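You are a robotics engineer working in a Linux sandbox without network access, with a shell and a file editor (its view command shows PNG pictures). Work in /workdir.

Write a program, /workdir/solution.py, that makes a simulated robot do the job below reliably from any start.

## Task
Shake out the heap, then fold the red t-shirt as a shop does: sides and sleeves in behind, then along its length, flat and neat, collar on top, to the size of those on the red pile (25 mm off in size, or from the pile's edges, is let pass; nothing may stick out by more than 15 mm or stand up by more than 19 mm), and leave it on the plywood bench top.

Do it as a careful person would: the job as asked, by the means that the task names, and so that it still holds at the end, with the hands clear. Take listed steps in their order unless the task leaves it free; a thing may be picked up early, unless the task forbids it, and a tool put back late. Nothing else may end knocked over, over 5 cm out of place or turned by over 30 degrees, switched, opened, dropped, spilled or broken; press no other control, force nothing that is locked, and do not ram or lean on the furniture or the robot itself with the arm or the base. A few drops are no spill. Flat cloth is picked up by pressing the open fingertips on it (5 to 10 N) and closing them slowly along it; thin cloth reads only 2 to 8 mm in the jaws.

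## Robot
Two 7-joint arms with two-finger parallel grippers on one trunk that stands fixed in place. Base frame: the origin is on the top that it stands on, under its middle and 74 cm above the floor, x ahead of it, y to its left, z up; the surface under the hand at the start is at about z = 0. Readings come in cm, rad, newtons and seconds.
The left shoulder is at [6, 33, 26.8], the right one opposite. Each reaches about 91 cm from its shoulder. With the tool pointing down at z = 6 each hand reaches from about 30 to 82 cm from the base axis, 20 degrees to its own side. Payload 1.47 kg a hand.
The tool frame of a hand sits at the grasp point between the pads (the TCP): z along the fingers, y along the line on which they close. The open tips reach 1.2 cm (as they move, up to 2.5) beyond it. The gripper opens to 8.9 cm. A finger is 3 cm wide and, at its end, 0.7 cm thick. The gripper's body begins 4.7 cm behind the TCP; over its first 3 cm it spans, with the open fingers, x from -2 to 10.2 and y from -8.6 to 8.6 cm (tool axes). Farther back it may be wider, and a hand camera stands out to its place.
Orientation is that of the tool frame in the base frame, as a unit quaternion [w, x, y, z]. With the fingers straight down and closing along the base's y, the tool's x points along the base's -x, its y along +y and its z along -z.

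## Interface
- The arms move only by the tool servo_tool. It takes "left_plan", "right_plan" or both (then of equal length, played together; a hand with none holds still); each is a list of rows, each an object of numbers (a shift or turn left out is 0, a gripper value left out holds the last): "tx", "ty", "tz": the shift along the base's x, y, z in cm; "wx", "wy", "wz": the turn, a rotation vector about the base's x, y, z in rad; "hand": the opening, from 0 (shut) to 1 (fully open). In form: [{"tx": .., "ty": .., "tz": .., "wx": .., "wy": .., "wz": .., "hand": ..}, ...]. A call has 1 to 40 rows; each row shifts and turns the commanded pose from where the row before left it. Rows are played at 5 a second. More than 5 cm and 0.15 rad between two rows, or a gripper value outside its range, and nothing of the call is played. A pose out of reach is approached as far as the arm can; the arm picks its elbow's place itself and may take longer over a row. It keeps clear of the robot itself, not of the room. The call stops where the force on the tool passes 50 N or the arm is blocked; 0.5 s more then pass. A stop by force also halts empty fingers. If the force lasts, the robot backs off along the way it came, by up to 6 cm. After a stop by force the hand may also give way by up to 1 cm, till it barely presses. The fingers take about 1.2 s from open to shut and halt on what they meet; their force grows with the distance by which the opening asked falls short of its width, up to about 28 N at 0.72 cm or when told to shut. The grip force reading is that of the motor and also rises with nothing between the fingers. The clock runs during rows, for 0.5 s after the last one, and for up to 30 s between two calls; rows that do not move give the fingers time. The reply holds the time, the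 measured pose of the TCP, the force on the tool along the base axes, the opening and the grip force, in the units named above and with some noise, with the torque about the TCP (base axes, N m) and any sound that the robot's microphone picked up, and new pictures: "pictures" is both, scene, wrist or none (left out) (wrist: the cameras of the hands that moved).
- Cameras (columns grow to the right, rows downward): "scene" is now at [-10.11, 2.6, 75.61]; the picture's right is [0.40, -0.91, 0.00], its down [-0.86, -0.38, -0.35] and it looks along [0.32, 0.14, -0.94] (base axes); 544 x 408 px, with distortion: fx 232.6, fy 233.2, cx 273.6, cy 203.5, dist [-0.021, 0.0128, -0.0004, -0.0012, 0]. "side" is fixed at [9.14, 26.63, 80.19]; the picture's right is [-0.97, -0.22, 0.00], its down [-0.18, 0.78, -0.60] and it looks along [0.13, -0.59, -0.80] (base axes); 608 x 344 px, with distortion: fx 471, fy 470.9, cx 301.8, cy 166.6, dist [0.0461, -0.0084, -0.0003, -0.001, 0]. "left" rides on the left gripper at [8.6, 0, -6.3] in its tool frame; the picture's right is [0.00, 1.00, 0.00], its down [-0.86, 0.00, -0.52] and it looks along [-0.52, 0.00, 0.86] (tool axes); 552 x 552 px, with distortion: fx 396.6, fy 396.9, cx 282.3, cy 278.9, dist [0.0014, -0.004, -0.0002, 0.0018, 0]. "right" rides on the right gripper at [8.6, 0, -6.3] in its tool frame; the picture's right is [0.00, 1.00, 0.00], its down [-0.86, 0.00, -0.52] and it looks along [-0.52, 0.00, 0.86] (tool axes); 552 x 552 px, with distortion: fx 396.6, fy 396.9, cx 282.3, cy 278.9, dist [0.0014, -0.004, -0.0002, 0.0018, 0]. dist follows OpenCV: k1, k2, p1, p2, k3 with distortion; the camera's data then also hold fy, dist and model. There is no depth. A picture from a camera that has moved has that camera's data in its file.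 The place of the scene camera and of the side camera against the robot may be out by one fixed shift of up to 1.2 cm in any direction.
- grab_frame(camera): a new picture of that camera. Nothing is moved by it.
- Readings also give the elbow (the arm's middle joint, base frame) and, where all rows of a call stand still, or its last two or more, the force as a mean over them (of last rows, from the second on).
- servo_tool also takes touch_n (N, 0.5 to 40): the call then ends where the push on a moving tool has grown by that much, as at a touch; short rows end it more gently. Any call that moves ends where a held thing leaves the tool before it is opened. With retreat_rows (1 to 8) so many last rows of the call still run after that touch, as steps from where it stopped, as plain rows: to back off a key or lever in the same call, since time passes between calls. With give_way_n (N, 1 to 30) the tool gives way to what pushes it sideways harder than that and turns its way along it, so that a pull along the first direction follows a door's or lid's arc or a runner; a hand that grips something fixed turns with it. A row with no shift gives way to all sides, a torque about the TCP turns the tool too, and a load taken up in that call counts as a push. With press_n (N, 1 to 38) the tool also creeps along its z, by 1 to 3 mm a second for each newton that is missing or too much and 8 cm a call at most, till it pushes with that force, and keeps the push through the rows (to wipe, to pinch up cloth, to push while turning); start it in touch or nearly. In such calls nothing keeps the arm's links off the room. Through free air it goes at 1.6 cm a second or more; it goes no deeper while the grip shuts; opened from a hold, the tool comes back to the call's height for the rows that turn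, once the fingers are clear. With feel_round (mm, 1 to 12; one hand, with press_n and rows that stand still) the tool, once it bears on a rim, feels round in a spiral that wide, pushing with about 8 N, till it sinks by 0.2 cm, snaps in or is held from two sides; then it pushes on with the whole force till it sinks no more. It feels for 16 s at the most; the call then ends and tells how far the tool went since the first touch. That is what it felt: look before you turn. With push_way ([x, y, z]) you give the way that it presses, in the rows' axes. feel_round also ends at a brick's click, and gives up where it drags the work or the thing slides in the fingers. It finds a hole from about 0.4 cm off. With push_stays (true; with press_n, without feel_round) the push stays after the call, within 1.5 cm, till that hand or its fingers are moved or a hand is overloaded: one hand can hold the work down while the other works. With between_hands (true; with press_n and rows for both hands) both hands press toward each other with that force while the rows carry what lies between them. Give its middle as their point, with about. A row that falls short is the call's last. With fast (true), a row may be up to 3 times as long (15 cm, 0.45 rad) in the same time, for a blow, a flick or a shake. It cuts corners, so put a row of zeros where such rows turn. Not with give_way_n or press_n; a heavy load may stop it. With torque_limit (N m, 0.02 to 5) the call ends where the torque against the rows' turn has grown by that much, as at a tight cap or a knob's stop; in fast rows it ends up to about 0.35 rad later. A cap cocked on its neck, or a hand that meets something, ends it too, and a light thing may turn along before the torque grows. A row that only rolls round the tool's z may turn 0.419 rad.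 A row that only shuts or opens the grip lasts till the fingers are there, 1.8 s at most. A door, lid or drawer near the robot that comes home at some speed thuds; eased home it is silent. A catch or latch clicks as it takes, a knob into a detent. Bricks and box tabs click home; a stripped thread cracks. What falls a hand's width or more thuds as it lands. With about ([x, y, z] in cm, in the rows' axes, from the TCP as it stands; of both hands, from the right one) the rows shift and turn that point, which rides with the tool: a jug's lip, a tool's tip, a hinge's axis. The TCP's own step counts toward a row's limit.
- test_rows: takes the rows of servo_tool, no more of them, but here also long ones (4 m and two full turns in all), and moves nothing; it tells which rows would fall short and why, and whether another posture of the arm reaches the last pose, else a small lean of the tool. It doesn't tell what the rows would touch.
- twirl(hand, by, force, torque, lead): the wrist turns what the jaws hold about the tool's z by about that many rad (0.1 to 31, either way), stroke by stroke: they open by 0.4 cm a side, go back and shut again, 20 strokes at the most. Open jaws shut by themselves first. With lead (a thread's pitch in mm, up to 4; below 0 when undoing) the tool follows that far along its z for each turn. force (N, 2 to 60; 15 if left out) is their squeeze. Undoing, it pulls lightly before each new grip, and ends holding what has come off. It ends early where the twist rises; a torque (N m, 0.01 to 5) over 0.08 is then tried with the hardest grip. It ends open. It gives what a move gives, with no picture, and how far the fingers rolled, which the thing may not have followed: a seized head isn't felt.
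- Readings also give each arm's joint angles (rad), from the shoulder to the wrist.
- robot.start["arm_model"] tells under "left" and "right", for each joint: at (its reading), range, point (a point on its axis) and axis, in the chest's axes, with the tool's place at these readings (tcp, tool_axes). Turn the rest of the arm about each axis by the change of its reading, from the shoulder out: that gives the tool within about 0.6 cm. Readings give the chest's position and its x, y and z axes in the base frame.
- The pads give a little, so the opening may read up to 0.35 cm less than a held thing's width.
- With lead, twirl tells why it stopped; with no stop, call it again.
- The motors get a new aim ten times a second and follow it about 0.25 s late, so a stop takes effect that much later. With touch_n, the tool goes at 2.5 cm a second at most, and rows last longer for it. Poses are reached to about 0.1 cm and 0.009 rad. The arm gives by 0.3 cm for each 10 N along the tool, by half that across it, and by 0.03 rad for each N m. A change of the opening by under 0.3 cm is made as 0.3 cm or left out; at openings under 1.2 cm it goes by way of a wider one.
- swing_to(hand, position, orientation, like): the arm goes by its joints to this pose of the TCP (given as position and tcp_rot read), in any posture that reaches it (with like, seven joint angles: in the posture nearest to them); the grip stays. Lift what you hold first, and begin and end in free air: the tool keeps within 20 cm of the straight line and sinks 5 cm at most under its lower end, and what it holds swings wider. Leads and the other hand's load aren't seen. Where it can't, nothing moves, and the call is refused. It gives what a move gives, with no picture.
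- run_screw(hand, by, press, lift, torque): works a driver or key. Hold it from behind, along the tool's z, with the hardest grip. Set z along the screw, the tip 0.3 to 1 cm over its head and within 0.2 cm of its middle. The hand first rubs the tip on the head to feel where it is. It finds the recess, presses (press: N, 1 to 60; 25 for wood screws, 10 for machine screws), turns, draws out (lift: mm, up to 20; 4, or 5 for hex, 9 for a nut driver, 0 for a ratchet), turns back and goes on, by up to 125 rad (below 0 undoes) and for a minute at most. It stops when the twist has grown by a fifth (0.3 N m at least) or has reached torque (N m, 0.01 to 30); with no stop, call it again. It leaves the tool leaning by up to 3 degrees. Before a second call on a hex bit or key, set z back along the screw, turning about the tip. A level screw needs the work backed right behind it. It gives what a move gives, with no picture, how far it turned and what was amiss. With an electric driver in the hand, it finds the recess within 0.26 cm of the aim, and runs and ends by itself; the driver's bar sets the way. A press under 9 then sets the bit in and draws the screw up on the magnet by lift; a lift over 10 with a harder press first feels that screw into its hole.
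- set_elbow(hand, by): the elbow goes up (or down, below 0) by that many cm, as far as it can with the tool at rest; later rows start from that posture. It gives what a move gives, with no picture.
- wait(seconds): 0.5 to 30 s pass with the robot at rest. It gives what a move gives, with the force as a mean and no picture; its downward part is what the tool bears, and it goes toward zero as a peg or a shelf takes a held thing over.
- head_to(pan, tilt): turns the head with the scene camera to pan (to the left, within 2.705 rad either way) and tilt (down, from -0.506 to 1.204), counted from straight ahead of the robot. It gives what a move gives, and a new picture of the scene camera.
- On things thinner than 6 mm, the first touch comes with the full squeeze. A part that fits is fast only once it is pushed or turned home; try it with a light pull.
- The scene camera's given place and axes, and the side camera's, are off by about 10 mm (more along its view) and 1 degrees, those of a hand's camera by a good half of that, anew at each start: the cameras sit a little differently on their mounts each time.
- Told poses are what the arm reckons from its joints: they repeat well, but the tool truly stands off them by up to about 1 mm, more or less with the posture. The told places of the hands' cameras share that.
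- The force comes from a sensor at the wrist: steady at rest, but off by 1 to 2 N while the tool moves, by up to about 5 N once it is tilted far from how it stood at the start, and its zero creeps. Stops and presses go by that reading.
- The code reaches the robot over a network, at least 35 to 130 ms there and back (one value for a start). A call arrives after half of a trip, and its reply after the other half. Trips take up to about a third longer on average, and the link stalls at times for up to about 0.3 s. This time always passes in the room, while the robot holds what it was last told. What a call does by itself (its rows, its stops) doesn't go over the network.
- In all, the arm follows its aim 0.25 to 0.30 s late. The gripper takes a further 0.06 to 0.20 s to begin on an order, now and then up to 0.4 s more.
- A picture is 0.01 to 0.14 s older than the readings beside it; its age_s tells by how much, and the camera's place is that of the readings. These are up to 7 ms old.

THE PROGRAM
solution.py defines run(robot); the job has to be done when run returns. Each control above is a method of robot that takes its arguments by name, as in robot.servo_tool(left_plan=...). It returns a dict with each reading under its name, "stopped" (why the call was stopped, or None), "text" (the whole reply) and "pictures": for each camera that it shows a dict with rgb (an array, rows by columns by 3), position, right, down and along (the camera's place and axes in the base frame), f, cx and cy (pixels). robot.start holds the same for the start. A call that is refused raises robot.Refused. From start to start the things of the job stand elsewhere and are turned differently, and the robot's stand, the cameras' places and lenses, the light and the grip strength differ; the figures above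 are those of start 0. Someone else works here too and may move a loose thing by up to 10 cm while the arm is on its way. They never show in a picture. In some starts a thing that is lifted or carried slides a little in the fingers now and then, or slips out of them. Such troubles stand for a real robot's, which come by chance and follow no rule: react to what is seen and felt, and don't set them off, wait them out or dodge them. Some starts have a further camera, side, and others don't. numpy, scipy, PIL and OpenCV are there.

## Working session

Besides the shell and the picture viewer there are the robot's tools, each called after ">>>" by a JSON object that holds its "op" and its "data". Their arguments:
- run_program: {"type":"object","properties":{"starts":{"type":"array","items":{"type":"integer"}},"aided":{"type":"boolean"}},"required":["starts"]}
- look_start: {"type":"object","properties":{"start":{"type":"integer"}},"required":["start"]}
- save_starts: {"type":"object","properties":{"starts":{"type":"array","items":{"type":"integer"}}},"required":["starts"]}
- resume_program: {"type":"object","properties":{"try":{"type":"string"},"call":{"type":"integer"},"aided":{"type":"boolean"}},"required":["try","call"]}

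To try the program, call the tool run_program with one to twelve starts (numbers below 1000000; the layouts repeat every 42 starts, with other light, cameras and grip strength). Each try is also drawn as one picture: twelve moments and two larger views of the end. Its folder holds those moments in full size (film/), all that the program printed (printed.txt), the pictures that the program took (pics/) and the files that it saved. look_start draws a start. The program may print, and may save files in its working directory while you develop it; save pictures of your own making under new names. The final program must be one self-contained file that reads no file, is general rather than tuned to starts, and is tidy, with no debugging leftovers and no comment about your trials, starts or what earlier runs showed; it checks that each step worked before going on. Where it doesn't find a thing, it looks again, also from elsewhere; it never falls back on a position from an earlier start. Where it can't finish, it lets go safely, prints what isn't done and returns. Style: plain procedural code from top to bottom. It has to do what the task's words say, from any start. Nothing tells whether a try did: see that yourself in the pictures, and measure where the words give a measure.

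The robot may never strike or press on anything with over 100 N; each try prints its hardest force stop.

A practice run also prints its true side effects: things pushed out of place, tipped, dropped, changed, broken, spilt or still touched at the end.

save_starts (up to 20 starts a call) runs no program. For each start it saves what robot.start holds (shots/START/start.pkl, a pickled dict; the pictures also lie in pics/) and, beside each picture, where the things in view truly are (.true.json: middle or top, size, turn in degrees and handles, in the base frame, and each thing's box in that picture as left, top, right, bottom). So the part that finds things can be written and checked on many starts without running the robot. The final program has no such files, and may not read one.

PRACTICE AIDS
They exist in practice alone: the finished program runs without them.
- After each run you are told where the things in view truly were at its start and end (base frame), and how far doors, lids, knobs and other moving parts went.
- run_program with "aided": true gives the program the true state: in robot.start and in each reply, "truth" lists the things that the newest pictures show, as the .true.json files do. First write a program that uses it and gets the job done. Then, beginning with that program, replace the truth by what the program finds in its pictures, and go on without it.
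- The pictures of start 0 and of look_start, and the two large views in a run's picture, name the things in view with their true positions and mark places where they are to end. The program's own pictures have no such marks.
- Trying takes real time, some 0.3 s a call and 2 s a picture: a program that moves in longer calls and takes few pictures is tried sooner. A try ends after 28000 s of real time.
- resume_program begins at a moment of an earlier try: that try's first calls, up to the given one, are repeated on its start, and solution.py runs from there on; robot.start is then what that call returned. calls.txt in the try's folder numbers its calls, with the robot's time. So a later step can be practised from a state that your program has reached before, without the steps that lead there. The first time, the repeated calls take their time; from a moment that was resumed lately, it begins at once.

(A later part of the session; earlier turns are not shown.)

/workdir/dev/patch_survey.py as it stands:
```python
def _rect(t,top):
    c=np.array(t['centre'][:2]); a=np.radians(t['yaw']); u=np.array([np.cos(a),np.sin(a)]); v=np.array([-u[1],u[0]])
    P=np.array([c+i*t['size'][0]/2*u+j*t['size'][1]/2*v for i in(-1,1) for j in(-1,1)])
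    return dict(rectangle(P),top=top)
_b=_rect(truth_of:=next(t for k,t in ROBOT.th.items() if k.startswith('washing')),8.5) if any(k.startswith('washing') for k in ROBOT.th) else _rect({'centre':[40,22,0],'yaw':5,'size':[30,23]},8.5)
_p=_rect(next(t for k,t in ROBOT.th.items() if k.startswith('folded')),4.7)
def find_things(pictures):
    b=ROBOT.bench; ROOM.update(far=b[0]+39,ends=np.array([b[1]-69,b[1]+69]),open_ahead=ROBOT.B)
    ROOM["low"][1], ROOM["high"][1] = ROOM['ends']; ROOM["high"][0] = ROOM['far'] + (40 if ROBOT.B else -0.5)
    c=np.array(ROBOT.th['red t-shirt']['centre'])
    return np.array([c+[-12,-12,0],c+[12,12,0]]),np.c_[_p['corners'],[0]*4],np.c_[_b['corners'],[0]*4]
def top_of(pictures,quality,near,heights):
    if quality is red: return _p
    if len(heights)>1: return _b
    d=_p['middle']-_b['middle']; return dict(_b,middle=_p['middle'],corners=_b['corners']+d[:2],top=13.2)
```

```bash
cd /workdir; cat dev/p/2_eyes* dev/p/3_survey*
```

```text
# ---------------------------------------------------------------- seeing

LENS = np.array([8.6, 0.0, -6.3])             # a hand camera's place in its tool frame
GAZE = AXES @ np.array([-0.33, 0.0, 0.94])    # the middle of what it sees ahead of the fingers


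def view_pose(hand, eye, target):
    return choose_pose(hand, eye, 2 * angle(GAZE, np.subtract(target, eye)), LENS)


def camera_axes(picture):
    return np.array([picture["right"], picture["down"], picture["along"]], float)


def camera_matrix(picture):
    return np.array([[picture["f"], 0, picture["cx"]], [0, picture.get("fy", picture["f"]), picture["cy"]], [0, 0, 1.0]])


def project(picture, points):
    seen = (np.asarray(points, float) - picture["position"]) @ camera_axes(picture).T
    x, y = (np.clip(seen[..., k] / np.maximum(seen[..., 2], 1e-3), -2, 2) for k in (0, 1))
    k1, k2, p1, p2, k3 = picture.get("dist", np.zeros(5))
    r2 = x * x + y * y
    gain = 1 + r2 * (k1 + r2 * (k2 + r2 * k3))
    bent = np.stack([x * gain + 2 * p1 * x * y + p2 * (r2 + 2 * x * x), y * gain + p1 * (r2 + 2 * y * y) + 2 * p2 * x * y], -1)
    K = camera_matrix(picture)
    return bent * [K[0, 0], K[1, 1]] + K[:2, 2]


def rays(picture, pixels):
    flat = cv2.undistortPoints(np.asarray(pixels, float).reshape(-1, 1, 2), camera_matrix(picture),
                               np.asarray(picture.get("dist", np.zeros(5)), float)).reshape(-1, 2)
    return unit(np.c_[flat, np.ones(len(flat))] @ camera_axes(picture))


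def behind_robot(picture):
    """The pixels of a picture that the robot covers."""
    if "covered" in picture:
        return picture["covered"]
    covered = np.zeros(picture["rgb"].shape[:2], np.uint8)
    readings = picture["readings"]
    balls = [((4.0 - 0.15 * z, 0.0, z), 4.5) for z in range(0, 60, 4)]
    for hand in HANDS:
        p, R, points, _ = chain(hand, np.array([readings[hand + "_joint angles"]]))
        arm = list(zip(arm_balls(hand, points[:, 3], points[:, 5], p, R)[0], np.minimum(BALL_RADII, 7.0) + 0.5))
        balls += [(at_height(shoulder_of(hand), z), 7.0) for z in range(2, 28, 5)] + (arm[:5] if hand == picture["name"] else arm)
    for middle, radius in balls:
        seen = camera_axes(picture) @ (np.asarray(middle) - picture["position"])
        if seen[2] > max(radius, 0.55 * np.linalg.norm(seen)):
            size = picture["f"] * radius / seen[2] * np.sqrt(np.linalg.norm(seen) / seen[2])
            cv2.circle(covered, project(picture, middle).astype(int).tolist(), int(size), 1, -1)
    if picture["name"] in HANDS:
        half = readings[picture["name"] + "_grip_width"] / 22
        side = np.array([[half + 0.10, 0.10], [half + 0.20, 0.45], [half + 0.38, 0.75]])
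        outline = np.r_[side, side[::-1] * [-1, 1]] * picture["f"] + [picture["cx"], picture["cy"]]
        cv2.fillPoly(covered, [outline.astype(np.int32)], 1)
    picture["covered"] = covered > 0
    return picture["covered"]


def log_colours(picture):
    if "colours" not in picture:
        picture["colours"] = np.log(cv2.GaussianBlur(picture["rgb"].astype(np.float32), (0, 0), 0.8) + 4)
    return picture["colours"]


def cleaned(mask, size=3):
    return cv2.morphologyEx(mask.astype(np.uint8), cv2.MORPH_OPEN, cv2.getStructuringElement(cv2.MORPH_ELLIPSE, (size, size)))


def red(picture):
    return cv2.morphologyEx(cleaned(log_colours(picture) @ [1, -1.55, 0.55] > 0.4), cv2.MORPH_CLOSE, np.ones((3, 3), np.uint8))


def warmth(picture):
    return cv2.blur(log_colours(picture) @ [1, -1.25, 0.25], (3, 3))


def grey(picture):
    return cleaned(warmth(picture) < ROOM["wood"][picture["name"]] - 0.075, 5)


def brightness(picture):
    return log_colours(picture) @ [0.6, 0.3, 0.1]


def grid(xs, ys, z):
    return np.stack(np.broadcast_arrays(np.asarray(xs, float)[:, None], np.asarray(ys, float), z), -1)


def sample(picture, values, points):
    """A picture's values at a grid of points in the room; NaN where a point is not in view."""
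    uv = project(picture, points).astype(np.float32)
    values = np.where(behind_robot(picture), np.nan, values).astype(np.float32)
    return cv2.remap(values, uv[..., 0], uv[..., 1], cv2.INTER_LINEAR, borderValue=np.nan)


def merged(pictures, quality, points):
    """The mean of a quality, such as red, over the pictures that show each point."""
    layers = np.array([sample(picture, quality(picture), points) for picture in pictures])
    count = np.isfinite(layers).sum(0)
    return np.where(count > 0, np.nansum(layers, 0) / np.maximum(count, 1), np.nan)


def blobs(mask, least):
    """The connected parts of a mask that have at least so many cells, the largest first."""
    count, labels, stats, _ = cv2.connectedComponentsWithStats(mask.astype(np.uint8), connectivity=4)
    return [labels == k for k in 1 + np.argsort(-stats[1:, 4]) if stats[k, 4] >= least]


def rectangle(points):
    """The smallest rectangle round level points: its middle, long axis, length, width and corners."""
    box = cv2.boxPoints(cv2.minAreaRect(np.asarray(points)[:, :2].astype(np.float32))).astype(float)
    long, short = sorted((box[1] - box[0], box[2] - box[1]), key=np.linalg.norm, reverse=True)
    return {"middle": at_height(box.mean(0), 0), "axis": at_height(unit(long), 0), "length": np.linalg.norm(long),
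            "width": np.linalg.norm(short), "corners": box}


def set_box(name, points, top, margin=0.0):
    """Note something that the arms have to keep clear of."""
    ROOM["boxes"][name] = at_height(points.min(0) - margin, -10.0), at_height(points.max(0) + margin, top)


# ---------------------------------------------------------------- the bench and the things on it

def look_round(robot, height):
    """Pictures of the whole bench from the hands' cameras."""
    pictures = []
    for eye, target in (((50, 24), (34, 8)), ((48, 32), (24, 55)), ((50, 33), (52, 72)), ((52, 26), (68, 16))):
        leg = {hand: view_pose(hand, (eye[0], eye[1] * SIDE[hand], height), (target[0], target[1] * SIDE[hand], 0)) for hand in HANDS}
        pictures += move(robot, dict(leg, open=dict.fromkeys(HANDS, 0.0), rows=6), pictures="wrist").values()
    return pictures


def open_ahead(pictures, far):
    """Whether two pictures agree on a floor beyond the bench's far edge; if not, a wall is taken to stand there."""
    floor = grid(np.arange(far + 25, far + 90), np.arange(-40, 40), -74.0)
    layers = [sample(picture, brightness(picture), floor) for picture in pictures]
    layers = [cv2.GaussianBlur(layer, (7, 7), 1.5) for layer in layers]
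    layers = [layer - cv2.blur(layer, (11, 1)) for layer in layers]
    both = np.isfinite(layers[0] + layers[1])
    log('  floor', both.sum(), np.corrcoef(layers[0][both], layers[1][both])[0, 1].round(2), layers[0][both].std().round(4))  # DEV
    return both.sum() > 500 and np.corrcoef(layers[0][both], layers[1][both])[0, 1] > 0.5


def find_things(pictures):
    """Note the bench's edges, and return roughly where the heap, the pile and the basket (or None) are."""
    ROOM["wood"] = {picture["name"]: np.percentile(warmth(picture)[:320][red(picture)[:320] == 0], 65) for picture in pictures[:2]}
    points = grid(np.arange(-10, 90, 0.5), np.arange(-110, 110, 0.5), 0.0)
    x, y = points[..., 0], points[..., 1]
    greys, reds = merged(pictures, grey, points), merged(pictures, red, points)
    top = blobs(cleaned((greys < 0.3) | (np.isnan(greys) & (x < 25) & (abs(y) < 48)), 7), 4000)
    if not top:
        raise Mishap("the bench was not seen")
    far = np.percentile(np.where(top[0], x, 0).max(0)[abs(y[0]) < 40], 60)
    spans = [np.percentile(y[top[0] & (abs(x - strip) < 4)], [0.5, 99.5]) for strip in (4.0, far - 6)]
    ends = np.array([max(spans[0][0], spans[1][0]), min(spans[0][1], spans[1][1])])
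    ROOM.update(far=far, ends=ends, open_ahead=open_ahead(pictures[-2:], far))
    ROOM["low"][1], ROOM["high"][1] = ends
    ROOM["low"][0], ROOM["high"][0] = (-20.0, far + 40) if ROOM["open_ahead"] else (-32.0, far - 0.5)
    on_bench = (x < far - 1.5) & (y > ends[0] + 1) & (y < ends[1] - 1)
    cloths = [points[blob] for blob in blobs(cleaned((reds > 0.5) & on_bench, 7), 800)[:2]]
    if len(cloths) < 2:
        raise Mishap("the heap and the pile were not both seen")
    heap, pile = sorted(cloths, key=len)
    baskets = blobs(cleaned((greys > 0.6) & on_bench & (x > 10), 21), 800)
    DEV['maps'] = greys, reds  # DEV
    return heap, pile, points[baskets[0]] if baskets else None


def top_of(pictures, quality, near, heights):
    """The rectangle of a thing's top, at the one of the heights where the pictures agree best on its outline."""
    xs, ys = near[0] + np.arange(-30, 30, 0.3), near[1] + np.arange(-26, 26, 0.3)
    masks = []
    for picture in pictures:
        rows, columns = np.indices(picture["rgb"].shape[:2])[:, ::4, ::4]
        ray = rays(picture, np.stack([columns, rows], -1))
        foot = picture["position"] - ray * picture["position"][2] / np.minimum(ray[:, 2:], -0.01)
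        inside = (foot[:, 0] < ROOM["far"] - 1) & (abs(foot[:, 1] - ROOM["ends"].mean()) < np.ptp(ROOM["ends"]) / 2 - 1)
        inside = cv2.resize(inside.reshape(rows.shape).astype(np.uint8), picture["rgb"].shape[1::-1], interpolation=cv2.INTER_NEAREST)
        masks.append(np.where(inside | (quality is red), quality(picture), np.nan))
    layers = [np.array([sample(picture, mask, grid(xs, ys, z)) for picture, mask in zip(pictures, masks)]) for z in heights]
    best = int(np.argmin([np.nanmean(abs(layer[0] - layer[-1])) for layer in layers]))
    parts = blobs(cleaned((layers[best] > 0.5).any(0) & ~(layers[best] < 0.5).any(0), 11), 3000)
    if not parts:
        raise Mishap("a thing on the bench was not seen from close by")
    points = grid(xs, ys, heights[best])
    part = min(parts, key=lambda part: np.linalg.norm(points[part].mean(0)[:2] - near[:2]))
    return dict(rectangle(points[part]), top=heights[best])


def look_closely(robot, near, level=0.0, height=55.0):
    """Two pictures of a place on the bench from above."""
    hand = "left" if near[1] > 0 else "right"
    outward = unit((near - shoulder_of(hand)) * [1, 1, 0])
    eye = at_height(near + outward * max(6.0, 44.0 - np.linalg.norm((near - shoulder_of(hand))[:2])), height)
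    p, R = view_pose(hand, eye, at_height(near, level + 5.0))
    aside = 6.0 * np.cross(UP, outward)
    first = move(robot, {hand: (p + aside, R), OTHER[hand]: rest_pose(OTHER[hand]), "open": {hand: 0.0}}, pictures="wrist")
    return [first[hand], move(robot, {hand: (p - aside, R), "rows": 4}, pictures="wrist")[hand]]


def survey(robot, height):
    """Find the bench, the heap, the pile and the basket, and measure the last two."""
    heap, pile, basket = find_things(look_round(robot, height))
    log('  bench', ROOM['far'], ROOM['ends'], ROOM['open_ahead'], 'heap', heap.mean(0), len(heap), 'pile', pile.mean(0), len(pile), 'basket', None if basket is None else basket.mean(0))  # DEV
    pile_side = int(pile[:, 1].mean() > heap[:, 1].mean())
    beyond = ROOM["ends"][1 - pile_side] + np.array([4.0, 60.0]) * (1 - 2 * pile_side)
    set_box("beyond", np.c_[[-20.0, 90.0], beyond], 6.0)
    set_box("further", np.c_[[-20.0, 90.0], beyond + 10 * (1 - 2 * pile_side)], 45.0)
    ROOM["high" if pile_side == 0 else "low"][1] = beyond[1]
    set_box("shirt", heap, 15.0, 1.0)
    ROOM["shirt"] = flat(heap)
    ROOM["pile"] = top_of(look_closely(robot, pile.mean(0)), red, pile.mean(0), np.arange(1.0, 10.0, 0.4))
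    set_box("pile", ROOM["pile"]["corners"], ROOM["pile"]["top"] + 3.0, 1.0)
    ROOM["basket"] = None if basket is None else top_of(look_closely(robot, basket.mean(0)), grey, basket.mean(0), np.arange(4.0, 14.0, 0.4))
    log('  pile', {k: np.round(v, 1).tolist() for k, v in ROOM['pile'].items() if k != 'corners'}, '\n  basket', {k: np.round(v, 2).tolist() for k, v in (ROOM['basket'] or {}).items() if k != 'corners'}, '\n ', [(t['centre'], t['yaw']) for t in (truth('folded'), truth('washing')) if t])  # DEV


def plan_work():
    """Choose where the shirt is spread, the hand on the collar's side, and between which limits the last fold is to end.

    The folded shirt ends where its hem lay, next to the pile and clear of the basket's place.
    """
    basket, (low, high) = ROOM["basket"], ROOM["boxes"]["pile"]
    side = np.sign(ROOM["ends"].sum() - low[1] - high[1])
    first, last = (high[1] + 3, ROOM["ends"][1] - 2) if side > 0 else (low[1] - 3, ROOM["ends"][0] + 2)
    size = ROOM["pile"]["length"] + 1.7, ROOM["pile"]["width"] + 0.4
    clear = side * (side * basket["corners"][:, 1]).min() if basket else last
    ROOM.update(free=sorted([first, last]), size=size, collar=HANDS[int(side < 0)],
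                middle=between(0.0, sorted([first + 3 * side, last]), LENGTH / 2 + 1),
                last=np.array([first + side, clear - side * (size[0] + 2.5)])[::int(side)],
                lay_end=ROOM["far"] - 3.5 if ROOM["open_ahead"] else min(ROOM["far"] - 9.0, 63.0))
    log('  work', {k: np.round(ROOM[k], 1).tolist() for k in ('free', 'size', 'middle', 'lay_end', 'last')})  # DEV


# ---------------------------------------------------------------- making room

def find_basket(robot, near):
    """Where the basket stands now, close to near, the middle of its foot."""
    basket, pictures = ROOM["basket"], look_closely(robot, near, near[2])
    size = np.round(np.array([basket["width"], basket["length"]]) / 0.3).astype(int)
    finds = []
    for height, turn in product([0.0] if near[2] < 2 else near[2] - np.array([0.0, 1.3, 2.6]), np.radians(np.arange(-24, 25, 3))):
        R = turn_about(UP, turn) @ np.array([basket["axis"], np.cross(UP, basket["axis"]), UP]).T
        points = at_height(near, height) + grid(np.arange(-30, 30, 0.3), np.arange(-27, 27, 0.3), basket["top"]) @ R.T
        layer = np.nan_to_num(merged(pictures, grey, points) - 0.6)
        sums = [cv2.boxFilter(layer, -1, (size + more).tolist(), normalize=False, borderType=cv2.BORDER_CONSTANT) for more in (-10, 0, 10)]
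        score = (2 * sums[1] - sums[0] - sums[2]) / (10 * size.sum())
        finds.append((score.max(), points.reshape(-1, 3)[score.argmax()] - basket["top"] * UP, R[:, 0]))
    score, foot, axis = max(finds, key=lambda find: find[0])
    log('  basket at', round(score, 2), foot, np.degrees(np.arctan2(axis[1], axis[0])).round(), (truth('washing') or {}).get('centre'))  # DEV
    if score < 0.35:
        raise Mishap("the basket was not seen")
    return foot, axis


def basket_way(foot, goal):
    """Where the basket's foot goes on a way round the front of the bench, a little above what lies beneath."""
    half = np.ptp(ROOM["basket"]["corners"], axis=0) / 2
    front = max(ROOM["far"] - half[0] - 4.0, foot[0], goal[0])
    corners = np.array([foot[:2], [front, foot[1]], [front, goal[1]], goal[:2]])
    along = np.r_[0, np.cumsum(np.linalg.norm(np.diff(corners, axis=0), axis=1))]
    steps = np.linspace(0, along[-1], int(along[-1] / 6.0) + 2)
    way = np.c_[np.interp(steps, along, corners[:, 0]), np.interp(steps, along, corners[:, 1]), np.full(len(steps), 2.5)]
    for name in ("pile", "shirt"):
        low, high = ROOM["boxes"][name]
        above = ((way[:, :2] + half > low[:2]) & (way[:, :2] - half < high[:2])).all(1)
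        for step in steps[above]:
            way[:, 2] = np.maximum(way[:, 2], high[2] + 2.0 - 0.7 * over(abs(steps - step) - 7.0))
    return way


def carry_basket(robot, foot, axis, goal):
    """Take the basket by its rim and set the middle of its foot on goal. Gives where the foot came to rest."""
    basket = ROOM["basket"]
    way = np.r_[[foot], basket_way(foot, goal), [goal + 2.5 * UP]]
    choices = []
    for hand, side, turn in np.ndindex(2, 2, 2):
        hand, rim, jaws = HANDS[hand], (1 - 2 * side) * np.cross(UP, axis), (1 - 2 * turn) * np.cross(UP, axis)
        R = np.array([np.cross(UP, jaws), jaws, -UP]).T
        places = way + rim * (basket["width"] / 2 - 0.6) + (basket["top"] - 1.8) * UP
        cost, _, joints = strain(hand, places, np.broadcast_to(R, (len(way), 3, 3)))
        choices.append((cost.max() + 0.2 * abs(joints[:, 6]).max(), hand, places, R))
    cost, hand, places, R = min(choices, key=lambda choice: choice[0])
    log('  basket choices', [round(float(c[0]), 1) for c in choices], 'heights', way[:, 2])  # DEV
    aside = easy_pose(OTHER[hand], (40.0, -34.0 * SIDE[hand], 62.0))
    move(robot, {hand: (places[0] + 18 * UP, R), OTHER[hand]: aside, "open": {hand: 5.0}})
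    move(robot, {hand: (places[0] + 6 * UP, R), "step": 4.0})
    move(robot, {hand: (places[0], R), "step": 0.5}, touch_n=8.0)
    if NOW["stopped"] or not (move(robot, {"open": {hand: 0.0}}) or holds(hand)):
        raise Mishap("the basket's rim was missed")
    move(robot, *[{hand: (p, R), "step": 8.0} for p in places[1:-1]], {hand: (places[-1], R), "step": 3.0})
    move(robot, {hand: shifted(hand, -5.0 * UP), "step": 0.5}, touch_n=7.0)
    foot = foot + pose(hand)[0] - places[0]
    log('  set down at', foot)  # DEV
    move(robot, {"open": {hand: 5.0}, "rows": 3}, {hand: shifted(hand, 16 * UP), "step": 6.0})
    return foot


def move_basket(robot, goal):
    """Bring the basket to goal. Its home is where it was last found standing before it was carried off."""
    basket = ROOM["basket"]
    for _ in range(5):
        try:
            basket["foot"], axis = find_basket(robot, basket["foot"])
            if np.linalg.norm((basket["foot"] - goal)[:2]) < 3.0:
                return
            if goal is not basket["home"] and np.linalg.norm((basket["foot"] - basket["home"])[:2]) < 12.0:
                basket["home"] = basket["foot"]
            basket["foot"] = carry_basket(robot, basket["foot"], axis, goal)
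        except Mishap as mishap:
            print("Trying again:", mishap)
            log('MISHAP', mishap)  # DEV
            hand = min(HANDS, key=lambda hand: tips(hand)[2])
            if holds(hand):
                move(robot, {hand: shifted(hand, -12.0 * UP), "step": 0.5}, touch_n=7.0)
            if tips(hand)[2] < 25 and np.linalg.norm((tips(hand) - basket["foot"])[:2]) > 22:
                basket["foot"] = at_height(tips(hand), 0.0)
            move(robot, *release())
    raise Mishap("the basket could not be moved")
```

```bash
cd /workdir; cat dev/p/4_shirt*; cat dev/patch_full.py; cat dev/mk.sh; cat dev/devhead*
```

```text
# ---------------------------------------------------------------- reading the lying shirt
# Places on the bench are complex numbers here, x + iy; so are places on the shirt: up from the hem + i * across.

CUT = np.array([0, 24.2j, 40 + 24.3j, 38.2 + 28.8j, 50 + 37j, 62 + 21.4j, 67.2 + 10j, 68.7 + 8.2j, 67.1 + 5.5j, 66.4])   # half the outline
NECK_RIB = np.array([[65.6 + 9j, 63.6 + 8.1j, 61.7 + 6.5j, 60.2 + 4.5j], [65.6 + 6.6j, 64.2 + 5.9j, 62.9 + 4.7j, 62 + 3.2j]])   # on the front only
SLEEVE_SEAM = np.array([[60.5 + 21j, 56 + 20.5j, 50 + 20.8j, 44.5 + 22.3j]])


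def flat(p):
    return np.asarray(p)[..., 0] + 1j * np.asarray(p)[..., 1]


def solid(z, height=0.0):
    return np.stack(np.broadcast_arrays(np.real(z), np.imag(z), height), -1).astype(float)


def traced(corners):
    """Points 1 cm apart round a clockwise outline, and the outward direction at each."""
    corners = np.r_[corners, corners[0]]
    along = np.r_[0, np.cumsum(abs(np.diff(corners)))]
    points = np.interp(np.arange(0.5, along[-1]), along, corners)
    ahead = np.roll(points, -1) - np.roll(points, 1)
    return points, 1j * ahead / (abs(ahead) + 1e-9)


OUTLINE, OUTWARD = traced(np.r_[CUT, CUT[-2:0:-1].conj()])
TELLING = np.where(OUTLINE.real > 60, 1.0, np.where(abs(OUTLINE.imag) > 24.2, 0.7, 0.4))   # how much a part tells of the shirt's place


def shirt_in(pictures):
    """The places on the bench that the shirt covers, and its rim as far as that is in view; None if it is not seen."""
    points = grid(np.arange(5.0, ROOM["far"] + 8, 0.25), np.arange(*ROOM["ends"], 0.25), 0.4)
    low, high = ROOM["boxes"]["pile"]
    reds = np.where(((points > low - 1.0) & (points < high + 1.0)).all(-1), np.nan, merged(pictures, red, points))
    parts = blobs(cleaned(reds > 0.45, 3), 1000)
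    if not parts:
        return None
    mask, places = parts[0].astype(np.uint8), flat(points)
    columns, rows = max(cv2.findContours(mask, cv2.RETR_EXTERNAL, cv2.CHAIN_APPROX_NONE)[0], key=len)[::-1, 0].T
    rim, outward = traced(cv2.blur(np.c_[places[rows, columns].real, places[rows, columns].imag], (1, 3)) @ [1, 1j])
    cells = (rim - places[0, 0]) / 0.25
    cells = np.round(cells.real).astype(int), np.round(cells.imag).astype(int)
    seen = cv2.dilate(np.isnan(reds).astype(np.uint8), np.ones((7, 7), np.uint8))[cells] == 0
    disc = cv2.getStructuringElement(cv2.MORPH_ELLIPSE, (41, 41)).astype(np.float32)
    fill = cv2.filter2D(mask.astype(np.float32), -1, disc / disc.sum(), borderType=cv2.BORDER_CONSTANT)[cells]
    if seen.sum() < 20:
        return None
    return {"places": places[parts[0]], "area": mask.sum() / 16, "rim": rim[seen], "outward": outward[seen], "fill": fill[seen],
            "seen": seen.mean(), "pictures": pictures}


def settle(shirt, weights, origin, turn):
    """Shift and turn the weighted parts of the outline onto the rim. Gives the new origin and turn, and how well each point fits."""
    points, outward = OUTLINE[weights > 0], OUTWARD[weights > 0]
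    fits = np.zeros(len(OUTLINE))
    for reach in (3.0, 3.0, 2.0, 2.0, 1.5, 1.5):
        placed = origin + turn * points
        gaps = abs(placed[:, None] - shirt["rim"]) + 6 * over(abs(turn * outward[:, None] - shirt["outward"]) - 0.45)
        nearest = gaps.argmin(1)
        fits[weights > 0] = 1 / (1 + (gaps.min(1) / reach) ** 4)
        normal, pivot, trust = shirt["outward"][nearest].conj(), placed.mean(), (weights * fits)[weights > 0]
        effects = np.c_[normal.real, -normal.imag, (0.05j * (placed - pivot) * normal).real]
        step = np.linalg.solve(effects.T * trust @ effects + 0.3 * np.eye(3), effects.T * trust @ ((shirt["rim"][nearest] - placed) * normal).real)
        origin, turn = pivot + step[0] + 1j * step[1] + (origin - pivot) * np.exp(0.05j * step[2]), turn * np.exp(0.05j * step[2])
    return origin, turn, fits


def placings(shirt):
    """The likeliest ways in which the whole outline may lie along parts of the rim, as origin and turn."""
    pivot = 50.0
    needed = shirt["outward"][:, None] / OUTWARD
    rim, point = np.indices(needed.shape).reshape(2, -1)
    steps = np.round(np.degrees(np.angle(needed.ravel())) / 4).astype(int)
    corner, votes = shirt["rim"].mean() - 60 - 60j, np.zeros(90 * 120 * 120)
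    for slant in range(-4, 5):
        step = (steps + slant) % 90
        place = shirt["rim"][rim] - np.exp(1j * np.radians(4 * np.arange(90)))[step] * (OUTLINE[point] - pivot) - corner
        cell = (step * 120 + np.clip(place.real, 0, 119).astype(int)) * 120 + np.clip(place.imag, 0, 119).astype(int)
        votes += np.bincount(cell, TELLING[point], len(votes))
    votes = np.array([cv2.GaussianBlur(layer, (0, 0), 1.0)[3:-3, 3:-3] for layer in votes.reshape(90, 120, 120).astype(np.float32)])
    found = []
    for _ in range(6):
        step, row, column = np.unravel_index(votes.argmax(), votes.shape)
        turn = np.exp(1j * np.radians(4 * step))
        found.append((corner + row + 3.5 + 1j * (column + 3.5) - pivot * turn, turn))
        votes[np.arange(step - 4, step + 5) % 90, max(row - 9, 0):row + 10, max(column - 9, 0):column + 10] = 0
    return found


def beside_seams(picture, origin, turn, seams, reach, step, gap):
    """How light the cloth is left of seams, on them and right of them, for each shift of the seams up to reach."""
    lines = np.array([np.interp(np.linspace(0, 3, 24), range(4), seam) for seam in seams])
    aside = gap * 1j * np.exp(1j * np.angle(np.gradient(lines, axis=1))).ravel()
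    shifts = flat(grid(*[np.arange(-reach, reach + 0.01, step)] * 2, 0)).reshape(-1, 1)
    return [100 * sample(picture, log_colours(picture)[..., 0], solid(origin + turn * (lines.ravel() + shifts + k * aside), 0.4)) for k in (-1, 0, 1)]


def seam_depth(pictures, origin, turn, side):
    """How much darker the cloth is along one sleeve's seam than close beside it, in percent."""
    depths = [0.0]
    for picture in pictures:
        left, on, right = beside_seams(picture, origin, turn, SLEEVE_SEAM.real + 1j * side * SLEEVE_SEAM.imag, 0.9, 0.15, 0.5)
        depths.append(np.median(np.nan_to_num(np.minimum(left, right) - on, nan=-1.0), axis=1).max())
    return max(depths)


def neck_rib(pictures, origin, turn, side):
    """How much darker the cloth is along both edges of the front's neck rib, on one side, than beside them, in percent."""
    seams, depths = NECK_RIB.real + 1j * side * NECK_RIB.imag, [0.0]
    for picture, twist in product(pictures, np.exp(1j * np.radians([-14, -7, 0, 7, 14]))):
        left, on, right = beside_seams(picture, origin, turn, seams.mean() + (seams - seams.mean()) * twist, 1.6, 0.13, 0.4)
        dips = np.clip(np.nan_to_num((left + right) / 2 - on, nan=-1.0), -4.0, 4.0)
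        depths.append(dips.reshape(len(dips), 2, -1).mean(-1).min(1).max())
    return max(depths)


def read_cut(shirt):
    """How the shirt lies, if its collar and shoulders lie open: its origin, its turn, and how well each shoulder is seen."""
    finds = []
    for start in placings(shirt):
        origin, turn, whole = settle(shirt, TELLING, *start)
        origin, turn, fits = settle(shirt, 1.0 * (OUTLINE.real > 55), origin, turn)
        shoulders = {side: fits[(side * OUTLINE.imag > 0) & (OUTLINE.real > 61)].mean() for side in (1, -1)}
        seam = max(seam_depth(shirt["pictures"], origin, turn, side) for side in (1, -1))
        if max(shoulders.values()) > 0.75:
            finds.append((whole @ TELLING + 3 * min(seam, 6.0), {"origin": origin, "turn": turn, "shoulders": shoulders}))
    log('  cuts', [(round(f[0]), np.round(list(f[1]['shoulders'].values()), 2).tolist()) for f in sorted(finds, key=lambda f: -f[0])[:4]])  # DEV
    score, cut = max(finds, key=lambda find: find[0], default=(0, None))
    return cut if score > 79 else None


def read_spread(shirt, held):
    """Where the near side's fold begins and ends on the shirt that lies across the bench, and whether it lies ready, front up.

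    held is where its far shoulder was let go.
    """
    side, line = SIDE[ROOM["collar"]], ROOM["size"][1] / 2 + 0.7
    top = (OUTLINE.real > 62.5) & (side * OUTLINE.imag > -9)
    weights = top + 0.15 * ((OUTLINE.real > 55) & (side * OUTLINE.imag > 19))
    highest, grip = shirt["rim"][(side * shirt["rim"].imag).argmax()], 63.0 - 14.0j * side
    starts = [(highest + shift - turn * 67.5, turn)
              for turn in 1j * side * np.exp(1j * np.radians([-20, -10, 0, 10, 20])) for shift in np.arange(-12.0, 13.0, 4.0)]
    origin, turn, fits = max((settle(shirt, weights, *start) for start in starts),
                             key=lambda find: find[2] @ weights - 0.8 * min(over(abs(find[0] + find[1] * grip - held) - 4.0), 8.0))
    corner = corner_of(shirt, -0.8 - 1j * side)[0]
    ring = shirt["rim"][abs(abs(shirt["rim"] - corner) - (24.2 - line + TAPER / 2)) < 1.0]
    edge, inward = edge_at(shirt, max(ring, key=lambda place: place.real - side * place.imag, default=corner))
    shoulder, hem = origin + turn * (62.8 + 1j * side * line), edge + 2.0 * inward
    rib = neck_rib(shirt["pictures"], origin, turn, side)
    log('  spread', np.round(origin, 1), np.degrees(np.angle(turn)).round(1), 'fits', fits[top].mean().round(2), 'off', round(abs(origin + turn * grip - held), 1), 'area', round(shirt['area']), 'hem', np.round([corner, hem, (hem - origin) / turn], 1), 'length', round(abs(shoulder - hem), 1), 'rib', round(float(rib), 1), true_front_up())  # DEV
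    if fits[top].mean() < 0.7 or shirt["area"] < 1950:
        raise Mishap("the shirt does not lie spread out")
    return {"shoulder": shoulder, "hem": hem, "ready": rib > 1.8 and abs(shoulder - hem) > 57.5}


def corner_of(shirt, way):
    """The corner of the lying shirt that is farthest along way, the sharper the better, and the direction from it inward."""
    tip = shirt["rim"][((shirt["rim"] / way).real * abs(way) - 14 * shirt["fill"]).argmax()]
    return edge_at(shirt, tip)


def edge_at(shirt, place):
    """The point of the shirt's rim that is nearest to a place, and the direction from it inward."""
    tip = shirt["rim"][abs(shirt["rim"] - place).argmin()]
    inward = shirt["places"][abs(shirt["places"] - tip) < 6.0].mean() - tip
    return tip, inward / abs(inward)


def creases(pictures, points):
    """How much the shading changes from place to place on a grid of points, in percent; the worst few are left out."""
    changes = []
    for picture in pictures:
        shade = 100 * sample(picture, log_colours(picture)[..., 0], points)
        seen = np.isfinite(shade)
        fine, broad = (cv2.GaussianBlur(np.nan_to_num(shade), (0, 0), blur) / (cv2.GaussianBlur(np.float32(seen), (0, 0), blur) + 1e-6) for blur in (1.5, 7))
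        changes.append(seen * abs(fine - broad))
    return np.percentile(np.max(changes, axis=0), 98)


def measure(shirt):
    """The rectangle of the folded shirt: its middle, the direction of its collar and its size; and how neat it is."""
    along = 1j * SIDE[ROOM["collar"]]
    for _ in range(2):
        rim, outward = shirt["rim"] / along, shirt["outward"] / along
        flanks = [rim[side * outward.imag > 0.9] for side in (1, -1)]
        if min(map(len, flanks)) < 15:
            raise Mishap("the shirt has no straight sides")
        slopes = np.array([np.polyfit(flank.real, flank.imag, 1)[0] for flank in flanks])
        along *= np.exp(1j * slopes.mean())
    rim, outward = shirt["rim"] / along, shirt["outward"] / along
    reaches = [(rim / way).real[(outward / way).real > 0.7] for way in (1, -1, 1j, -1j)]
    if min(map(len, reaches)) < 10:
        raise Mishap("the shirt has no square ends")
    edges = top, bottom, left, right = [np.percentile(reach, share) for reach, share in zip(reaches, (90, 50, 50, 50))]
    beyond = max((rim / way).real.max() - edge for way, edge in zip((1, -1, 1j, -1j), edges))
    middle, collar = along * (top - bottom + 1j * (left - right)) / 2, 1.0 * (OUTLINE.real > 65.5)
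    origin, turn, fits = settle(shirt, collar, middle + along * ((top + bottom) / 2 - 68.2), along)
    face = along * flat(grid(np.arange(2.0 - bottom, top - 12.0, 0.25), np.arange(2.0 - right, left - 2.0, 0.25), 0))
    found = {"middle": middle, "along": along, "length": top + bottom, "width": left + right, "beyond": beyond,
             "collar": fits @ collar / collar.sum(), "rib": min(neck_rib(shirt["pictures"], origin, turn, side) for side in (1, -1)),
             "creases": creases(shirt["pictures"], solid(face, 1.0))}
    log('  measured', {k: np.round(v, 2 if k in ('collar', 'along') else 1).item() for k, v in found.items()}, 'taper', round(float(np.diff(slopes)[0] * -68), 1), 'neck', np.round((origin + turn * 66.4 - middle) / along, 1), 'spreads', [np.round(np.percentile(r, [0, 10, 90, 100]) - np.median(r), 1).tolist() for r in reaches])  # DEV
    return found


def relief(pictures, folded):
    """Places on the folded shirt and its height there: that at which pictures taken a little apart agree on the knit."""
    half = folded["length"] / 2, folded["width"] / 2
    own = flat(grid(*[np.arange(-size - 7.0, size + 7.0, 0.1) for size in half], 0))
    places, heights, agreement = folded["middle"] + folded["along"] * own, np.arange(-1.0, 7.0, 0.15), []
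    shades = [np.log(picture["rgb"].astype(np.float32) @ np.float32([0.7, 0.2, 0.1]) + 4) for picture in pictures]
    knits = [np.clip(cv2.GaussianBlur(shade, (0, 0), 0.7) - cv2.GaussianBlur(shade, (0, 0), 3.5), -0.03, 0.03) for shade in shades]
    for height in heights:
        layers = np.nan_to_num([sample(picture, knit, solid(places, height)) for picture, knit in zip(pictures, knits)])
        shared, each = (cv2.GaussianBlur(power, (0, 0), 8.0)[::5, ::5] for power in (layers.sum(0) ** 2, (layers ** 2).sum(0)))
        agreement.append(shared / (each + 1e-9))
    found = cv2.medianBlur(heights[np.argmax(agreement, 0)].astype(np.float32), 5)
    outside = np.maximum(abs(own.real) - half[0], abs(own.imag) - half[1])[::5, ::5]
    DEV['relief'] = found - np.median(found[outside > 3.0]), outside, np.max(agreement, 0)  # DEV
    return places[::5, ::5][outside < -1.8], found[outside < -1.8] - np.median(found[outside > 3.0])


def faults(folded, length, width, loose):
    """What is amiss with the folded shirt. loose is what may be off in size, and stick out, in cm."""
    checks = {"its length is off": abs(folded["length"] - length) > loose[0],
              "its width is off": abs(folded["width"] - width) > loose[0],
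              "something sticks out": folded["beyond"] > loose[1],
              "its collar does not lie flat on top": folded["collar"] < 0.8 or folded["rib"] < 1.5,
              "it is creased": folded["creases"] > 15.0}
    return ", ".join(fault for fault, found in checks.items() if found)
exec(open('/workdir/dev/patch_survey.py').read())
_S={'last':'heap','n':0,'w':int(os.environ.get('W',1)),'looks':0}
def find_basket(robot,near):
    look_closely(robot,near,near[2]); return near,_b['axis']
_full=np.r_[CUT, CUT[-2:0:-1].conj()]
def _frames():
    f=sys._getframe(1); d={}
    while f: d.setdefault(f.f_code.co_name,f.f_locals); f=f.f_back
    return d
def _shape():
    F=_frames(); m,f=ROOM['middle'],ROOM['lay_end']
    if 'take_lowest' in F:
        c=F['take_lowest']; t=c['travel']; d=t/abs(t); n=c['start']+4*d
        return [n,n+25*d+12j*d,n+25*d-12j*d]
    if 'take_trailing' in F:
        c=F['spread']; s,y=c['side'],c['y']
        return [27+1j*(y+9*s),27+1j*(y-37*s),55+1j*(y-20*s),55+1j*(y+9*s)]
    if 'shake' in F:
        w=_S['w']; _S['w']=-w if F['shake_out']['cut'] is None else w
        if F['shake_out']['cut'] is not None: w=-np.sign(F['shake_out']['cut']['turn'].imag)
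        t=np.exp(1j*w*np.radians(139)); y=F['shake']['y']
        P=(_full-(25-6.4j*w))*t+f+1j*y
        return np.clip(P.real,12,f)+1j*P.imag
    for k in('spread','turn_over'):
        if k in F:
            w=SIDE[ROOM['collar']]
            P=f-14.2+1j*m+(_full-34.3)*1j*w
            return np.clip(P.real,22.5,f)+1j*P.imag
    if 'lay_strip' in F:
        w=SIDE[ROOM['collar']]; f=F['lay_strip']['far'].real
        P=f-14.2+1j*m+(_full-34.3)*1j*w
        return np.clip(P.real,f-28.5,f)+1j*P.imag
    if 'fold_length' in F:
        c=F['fold_length']; _S['pack']=c['fold']-(c['travel']-18.5)*c['along']+1j*np.array([-18.5-14j,-18.5+14j,18.5+14j,18.5-14j]); return _S['pack']
    if 'pat_flat' in F: return _S['pack']
    h=flat(np.array(ROBOT.th['red t-shirt']['centre'])); return h+12*np.exp(1j*np.arange(0,6.2,.7))
def merged(pictures,quality,points):
    P=(np.array(_shape())-flat(points[0,0]))*4
    m=np.zeros(points.shape[:2],np.uint8); cv2.fillPoly(m,[np.round(np.c_[P.imag,P.real]).astype(np.int32)],1)
    return m.astype(float)
def seam_depth(*a): return 8.0
def neck_rib(*a):
    _S['looks']+=1
    return 4.0*(_S['looks']>1)
def creases(*a): return 5.0
def relief(pictures,f):
    _S['pat']=_S.get('pat',0)+1
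    own=flat(grid(np.arange(-16.5,16.6,.5),np.arange(-12.4,12.5,.5),0)).ravel()
    return f['middle']+f['along']*own, 1+(own.real<4)*(2+0.08*abs(own.imag))*(_S['pat']<2)
_faults=faults
def faults(f,*a): return _faults(dict(f,collar=1.0,beyond=0,width=a[1]),*a)
def true_front_up(): return None
def log_grip(h): pass
_st=M.servo_tool
def _servo(s,**k):
    if k.get('touch_n')==2.5:
        F=_frames(); L=75 if 'shake_out' in F else 62
        n=max(1,int(L-np.linalg.norm(tips('left')-tips('right'))))
        for h in HANDS: k[h+'_plan']=k[h+'_plan'][:n]
    if k.get('touch_n')==7.0:
        for h in HANDS:
            if h+'_plan' in k: k[h+'_plan']=k[h+'_plan'][:5]
    r=_st(s,**k)
    r['pictures']={h:{'rgb':None,'position':tips(h)} for h in HANDS if h+'_plan' in k} if k.get('pictures') in('wrist','both') else {}
    r.pop('truth',None)
    return r
M.servo_tool=_servo
for h in HANDS: ROBOT.r[h+'_grasp_force']=0
_lc=look_closely
def look_closely(*a,**k):
    r=_lc(*a,**k)
    for h in HANDS: ROBOT.r[h+'_grasp_force']=NOW[h+'_grasp_force']=0
    return r
_lr=look_round
def look_round(*a):
    r=_lr(*a)
    for h in HANDS: ROBOT.r[h+'_grasp_force']=NOW[h+'_grasp_force']=0
    return r
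if os.environ.get('ROWS'):
    _put=M.put
    def _pp(s,h,p,R,q=None):
        e,pts=_put(s,h,p,R,q)
        _S[h]=_S.get(h,0)+1
        if DEV['n'] in eval(os.environ['ROWS']) and _S[h]%2==0 and h[0] in os.environ.get('H','lr'):
            log('   row',h[0],np.round(p),'fing',np.round(R[:,2],1),'cam',np.round(R[:,0],1),'q',np.round(s.r[h+'_joint angles'],1),'model',np.round(posture(h,np.array(p),R)[2],1),round(float(posture(h,np.array(p),R)[1])),round(e,1))
        return e,pts
    M.put=_pp
#!/bin/bash
# dev/mk.sh tail.py  -> solution.py with the dev logging
cd /workdir; cat dev/p/0_head.py dev/devhead.py dev/p/[1-8]_*.py "$@" > solution.py
import time as _time, sys as _sys, pickle as _pickle
np.set_printoptions(suppress=True, precision=1, linewidth=200)
DEV = {'n': 0, 'last': {}, 'truth': {}}
def log(*a):
    with open('log.txt', 'a') as f:
        print(*a, file=f)
def truth(name='red t-shirt'):
    for k, v in DEV['truth'].items():
        if k.startswith(name): return v
def _note(r, tag, args=None):
    t = _time.time()
    log(f"#{DEV['n']} [{t-DEV.setdefault('t0',t):5.0f} cpu {_time.process_time():.1f}] {r.get('clock')} {tag} {r.get('stopped') or ''} {'WARN ' + str(DEV['warn']) if DEV.get('warn') else ''} {'SOUND '+str([l for l in r['text'].splitlines() if 'sound' in l or 'heard' in l]) if ('sound' in r['text'] or 'heard' in r['text']) else ''}")
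    with open('calls.pkl', 'ab') as f:
        _pickle.dump(dict({k: v for k, v in r.items() if k != 'pictures'}, n=DEV['n'], tag=tag, args=args, pictures={c: {k: v for k, v in p.items() if k != 'rgb'} for c, p in (r.get('pictures') or {}).items()},
                          ROOM=dict(ROOM) if r.get('pictures') else None), f)
    if args and 'carry' in tag and 'left_plan' in args and 'right_plan' in args: log('      yawed', [round(np.degrees(sum(w['wz'] for w in args[h + '_plan']))) for h in HANDS], 'fingers', [np.round(Rotation.from_quat(np.roll(r[h+'_tcp_rot'], -1)).as_matrix()[:2, 2], 1).tolist() for h in HANDS], 'jaws', [round(np.degrees(np.arctan(np.divide(*Rotation.from_quat(np.roll(r[h+'_tcp_rot'], -1)).as_matrix()[1::-1, 1] + 1e-6)))) for h in HANDS])
    DEV['n'] += 1; DEV['warn'] = {}
    for h in HANDS:
        if h + '_position' not in r: continue
        v = np.r_[r[h + '_joint angles'], r[h + '_grip_width']]
        if h not in DEV['last'] or np.abs(v - DEV['last'][h]).max() > 0.01:
            log(f"    {h[0]} {r[h+'_position']} F {r.get(h+'_mean force', r[h+'_wrist_force'])} w {r[h+'_grip_width']}/{r[h+'_grasp_force']} q {[round(v,1) for v in r[h+'_joint angles']]} el {[round(v) for v in r[h+'_elbow']]} off {np.linalg.norm(posture(h, np.array(r[h+'_position']), Rotation.from_quat(np.roll(r[h+'_tcp_rot'], -1)).as_matrix())[0][2] - r[h+'_elbow']):.0f} tilt {angle(Rotation.from_quat(np.roll(r[h+'_tcp_rot'], -1)).as_matrix()[:,2], -UP):.0f}")
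        DEV['last'][h] = v
    if r.get('pictures'):
        for th in r.get('truth', []):
            DEV['truth'][th['name']] = th
            if th['name'] == 'red t-shirt': log('    T', th['own_corners'], 'neck', th['neck'], 'open', th['lies_open'], 'top', th['top_z'], 'box', th.get('corners') if th['lies_open'] < 0.62 and th['top_z'] < 9 else '', {k: v for k, v in th.items() if k not in ('name', 'own_corners', 'neck', 'lies_open', 'top_z', 'box', 'corners', 'centre')} or '')
            if th['name'].startswith('washing') and th['centre'] != DEV.get('basket'):
                DEV['basket'] = th['centre']; log('    B', th['centre'], th['yaw'], 'tilt', th['tilt'])
class Logged:
    def __init__(s, robot):
        s._r = robot; s.start = robot.start; s.Refused = robot.Refused
        _note(robot.start, 'start')
    def __getattr__(s, name):
        f = getattr(s._r, name)
        def call(**k):
            fr = _sys._getframe(1); names = []
            while fr and fr.f_code.co_name != 'run' and len(names) < 5:
                names.append(fr.f_code.co_name); fr = fr.f_back
            n = len(k.get('left_plan') or k.get('right_plan') or [])
            try: r = f(**k)
            except s.Refused as e:
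                log('REFUSED', name, names, e); raise
            _note(r, f"{name if name != 'servo_tool' else str(n)+'rows'} {'<'.join(x for x in names if x not in ('move', 'call'))}", k)
            return r
        return call
def log_plan(hand, depth, short, balls, clash, way):
    v = {'walls': (depth.max(), 0.5), 'short': (short.max(), 2.5), 'clash': (clash, 2)}
    for name, (low, high) in ROOM['boxes'].items():
        d = over(BALL_RADII - np.linalg.norm(over(low - balls) + over(balls - high), axis=-1))[..., 3:].max(0)
        v[f'{name}/{d.argmax()+3}'] = d.max(), 1.0
    W = DEV.setdefault('warn', {})
    for k, (x, lim) in v.items():
        if x > lim: W[hand[0] + ' ' + k] = max(round(float(x), 1), W.get(hand[0] + ' ' + k, 0))
    if way[1]: W[hand[0] + ' long'] = 1
def log_grip(hand):
    if not truth(): return
    d = np.linalg.norm(np.array(truth()['own_corners']) - tips(hand), axis=1)
    log('  grip', hand, ['H0', 'H1', 'S1', 'S0'][d.argmin()], round(d.min(), 1))
def true_front_up():
    if not truth(): return None
    c = np.array(truth()['own_corners'])
    return np.cross(c[1] - c[0], np.array(truth()['neck']) - c[:2].mean(0))[2] > 0
```

```bash
cd /workdir; ls runs 2>/dev/null | tail -3; ls; ls dev dev/sim; cat dev/sim/e3.py; cat dev/cuts.py; cat dev/replay.py
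```

```text
028_start37
028_start7
028_start9
__pycache__
dev
pics
runs
shots
solution.py
start0
dev:
base.py
brief.py
col.py
corners.py
cuts.py
devhead.py
e1.py
e2.py
e3.py
ed.py
f1.py
f2.py
f3.py
f4.py
fit.py
fitnull.py
flow.py
gaps.py
hang.py
hmap.py
k1.py
kin.py
lg.py
lib0.py
lib1.py
looks.py
mk.sh
mm.sh
mock.py
mock0.py
mont.py
neck.py
neck2.py
old2_4_cloth.py
old_4_cloth.py
p
p_015
p_016
p_018
p_024
patch_full.py
patch_survey.py
pinches.py
relief.py
replay.py
res.sh
rough.py
rs.sh
scenes0.png
scenes16.png
scenes32.png
seq.py
sim
sol_012.py
spreads.py
summ.py
t.png
t1.py
t_a.png
tops.py
x_full.py
x_pinch.py
x_survey.py

dev/sim:
cal.py
cl.py
e1.py
e2.py
e3.py
from cl import *
ims=[]
def jerk(s,x,z): return [(s-7,x,z-10,.2),(s-2,x,z,.2)]*2
for name,g,extra,d,lay in (('hem',(2+22j,2-22j),1.5,67,2),('hem still',(2+22j,2-22j),1.5,67,1),('TT',(60+20j,60-20j),1.5,60,2),('TT still',(60+20j,60-20j),1.5,60,1),('QQ still',(63+14j,63-14j),1.5,63,1),('SS still',(49+34j,49-34j),1,50,1)):
    s=length(g)+extra; h=d+9
    stops=[(s-extra,40,h),(s,40,h,.5)]+jerk(s+2,40,h)+[(s,40,h,.2),(s,40,h,.9)]
    if lay==1: stops+=[(s,22,d+5,1.3),(s,22,d+5,.4),(s,24,d,.3),(s,60,d-34,1.6)]
    if lay==2: stops+=[(s,22,h,.6),(s,22,d-2,.4),(s,60,d-36)]
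    stops+=[(*stops[-1][:3],.5)]
    c,out=trial(g,stops,[2.3])
    ims+=[label(draw(out[0][...,4],'front',240,(40,0,40),scale=2.8),name)]+[topv(out[-1][...,b]) for b in range(c.B)]
sheet(ims,6)
"""python3 dev/cuts.py RUN 'starts' -> top views of every look with the fitted outline"""
exec(open('/workdir/dev/tops.py').read().split("if __name__")[0])
ims=[]; step=float(os.environ.get('STEP',0.28))
for s in sys.argv[2].split():
    run_=sys.argv[1]
    if ':' in s: run_,s=s.split(':')
    calls=open_run(f'{run_}_start{s}')
    ns=[r['n'] for r in calls if 'look_down' in r['tag'] and ('left' in r['pictures'] or 'right' in r['pictures'])][int(os.environ.get('SKIP',1)):][:int(os.environ.get('MOST',9))]
    for n in ns:
        r=calls[n]; at_call(calls,n); ROOM.update(r['ROOM']); ROOM['boxes']={k:v for k,v in ROOM['boxes'].items()}
        if r['T']: DEV['truth']['red t-shirt']=r['T']
        ps=[p for c,p in r['pictures'].items() if c in HANDS]
        sh=shirt_in(ps)
        if not sh: continue
        print('==',s,n)
        c=sh['places'].mean().imag; im=top(r,step=step,yr=(c+45,c-45))
        cut=read_cut(sh)
        def px(z): return int((c+45-z.imag)/step),int((76-z.real)/step)
        if cut:
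            o,t=cut['origin'],cut['turn']
            hold=shoulder_grips(sh,cut)
            if hold:
                for h,(z,j) in hold[1].items():
                    cv2.line(im,px(z-2.2*j),px(z+2.2*j),(255,255,255) if h==hold[0] else (0,0,0),3); cv2.putText(im,h[0].upper(),px(z+3),0,0.5,(255,255,0),1)
            for z in o+t*OUTLINE[::2]: cv2.circle(im,px(z),1,(0,255,0),-1)
            
        ims.append(label(im,f'{s} #{n} '+(str(cut.get('note','')) if cut else '')))
sheet(ims,int(os.environ.get('COLS',6)))
"""load pictures of a run as the program sees them: calls = open_run('009_start1'); calls[n]['pictures'][cam]"""
import json,re,ast,cv2,numpy as np,pickle,os,glob,sys
os.makedirs('/tmp/mock',exist_ok=True); _src=open('/workdir/solution.py').read(); os.chdir('/tmp/mock')
exec(_src)
log=print
def open_run(d,load=True):
    d=d if d.startswith('/') else '/workdir/runs/'+d
    calls=[]
    with open(d+'/calls.pkl','rb') as f:
        while True:
            try: calls.append(pickle.load(f))
            except Exception: break
    files={c:sorted(glob.glob(d+f'/pics/*_{c}.png')) for c in ('left','right','scene','side')}
    cur={}
    for r in calls:
        cur=dict(cur,**{k:v for k,v in r.items() if k not in('pictures','ROOM')})
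        r['T']=next((t for t in r.get('truth',[]) if t['name']=='red t-shirt'),None)
        for c,p in r['pictures'].items():
            f=files[c].pop(0) if files[c] else None
            p.update(name=c,readings=cur,file=f,n=r['n'])
            if load and f: p['rgb']=cv2.imread(f)[...,::-1].copy()
    NOW.update(calls[0]); ROOM.clear(); ROOM.update([r['ROOM'] for r in calls if r['ROOM'] is not None][-1])
    return calls
def at_call(calls,n):
    for r in calls[:n+1]: NOW.update({k:v for k,v in r.items() if k not in('pictures','ROOM')})
def sheet(ims,cols,out='/workdir/dev/t.png',scale=1):
    ims=[cv2.resize(i,None,fx=scale,fy=scale,interpolation=cv2.INTER_AREA if scale<1 else cv2.INTER_CUBIC) for i in ims]
    h=max(i.shape[0] for i in ims); w=max(i.shape[1] for i in ims); rows=(len(ims)+cols-1)//cols
    o=np.zeros((rows*h,cols*w,3),np.uint8)
    for k,im in enumerate(ims):
        if im.ndim==2: im=np.dstack([im]*3)
        y=k//cols*h;x=k%cols*w;o[y:y+im.shape[0],x:x+im.shape[1]]=im
    cv2.imwrite(out,o[...,::-1])
def label(im,t,y=14):
    im=np.ascontiguousarray(im); cv2.putText(im,str(t),(3,y),0,0.5,(255,255,0),1); return im
```

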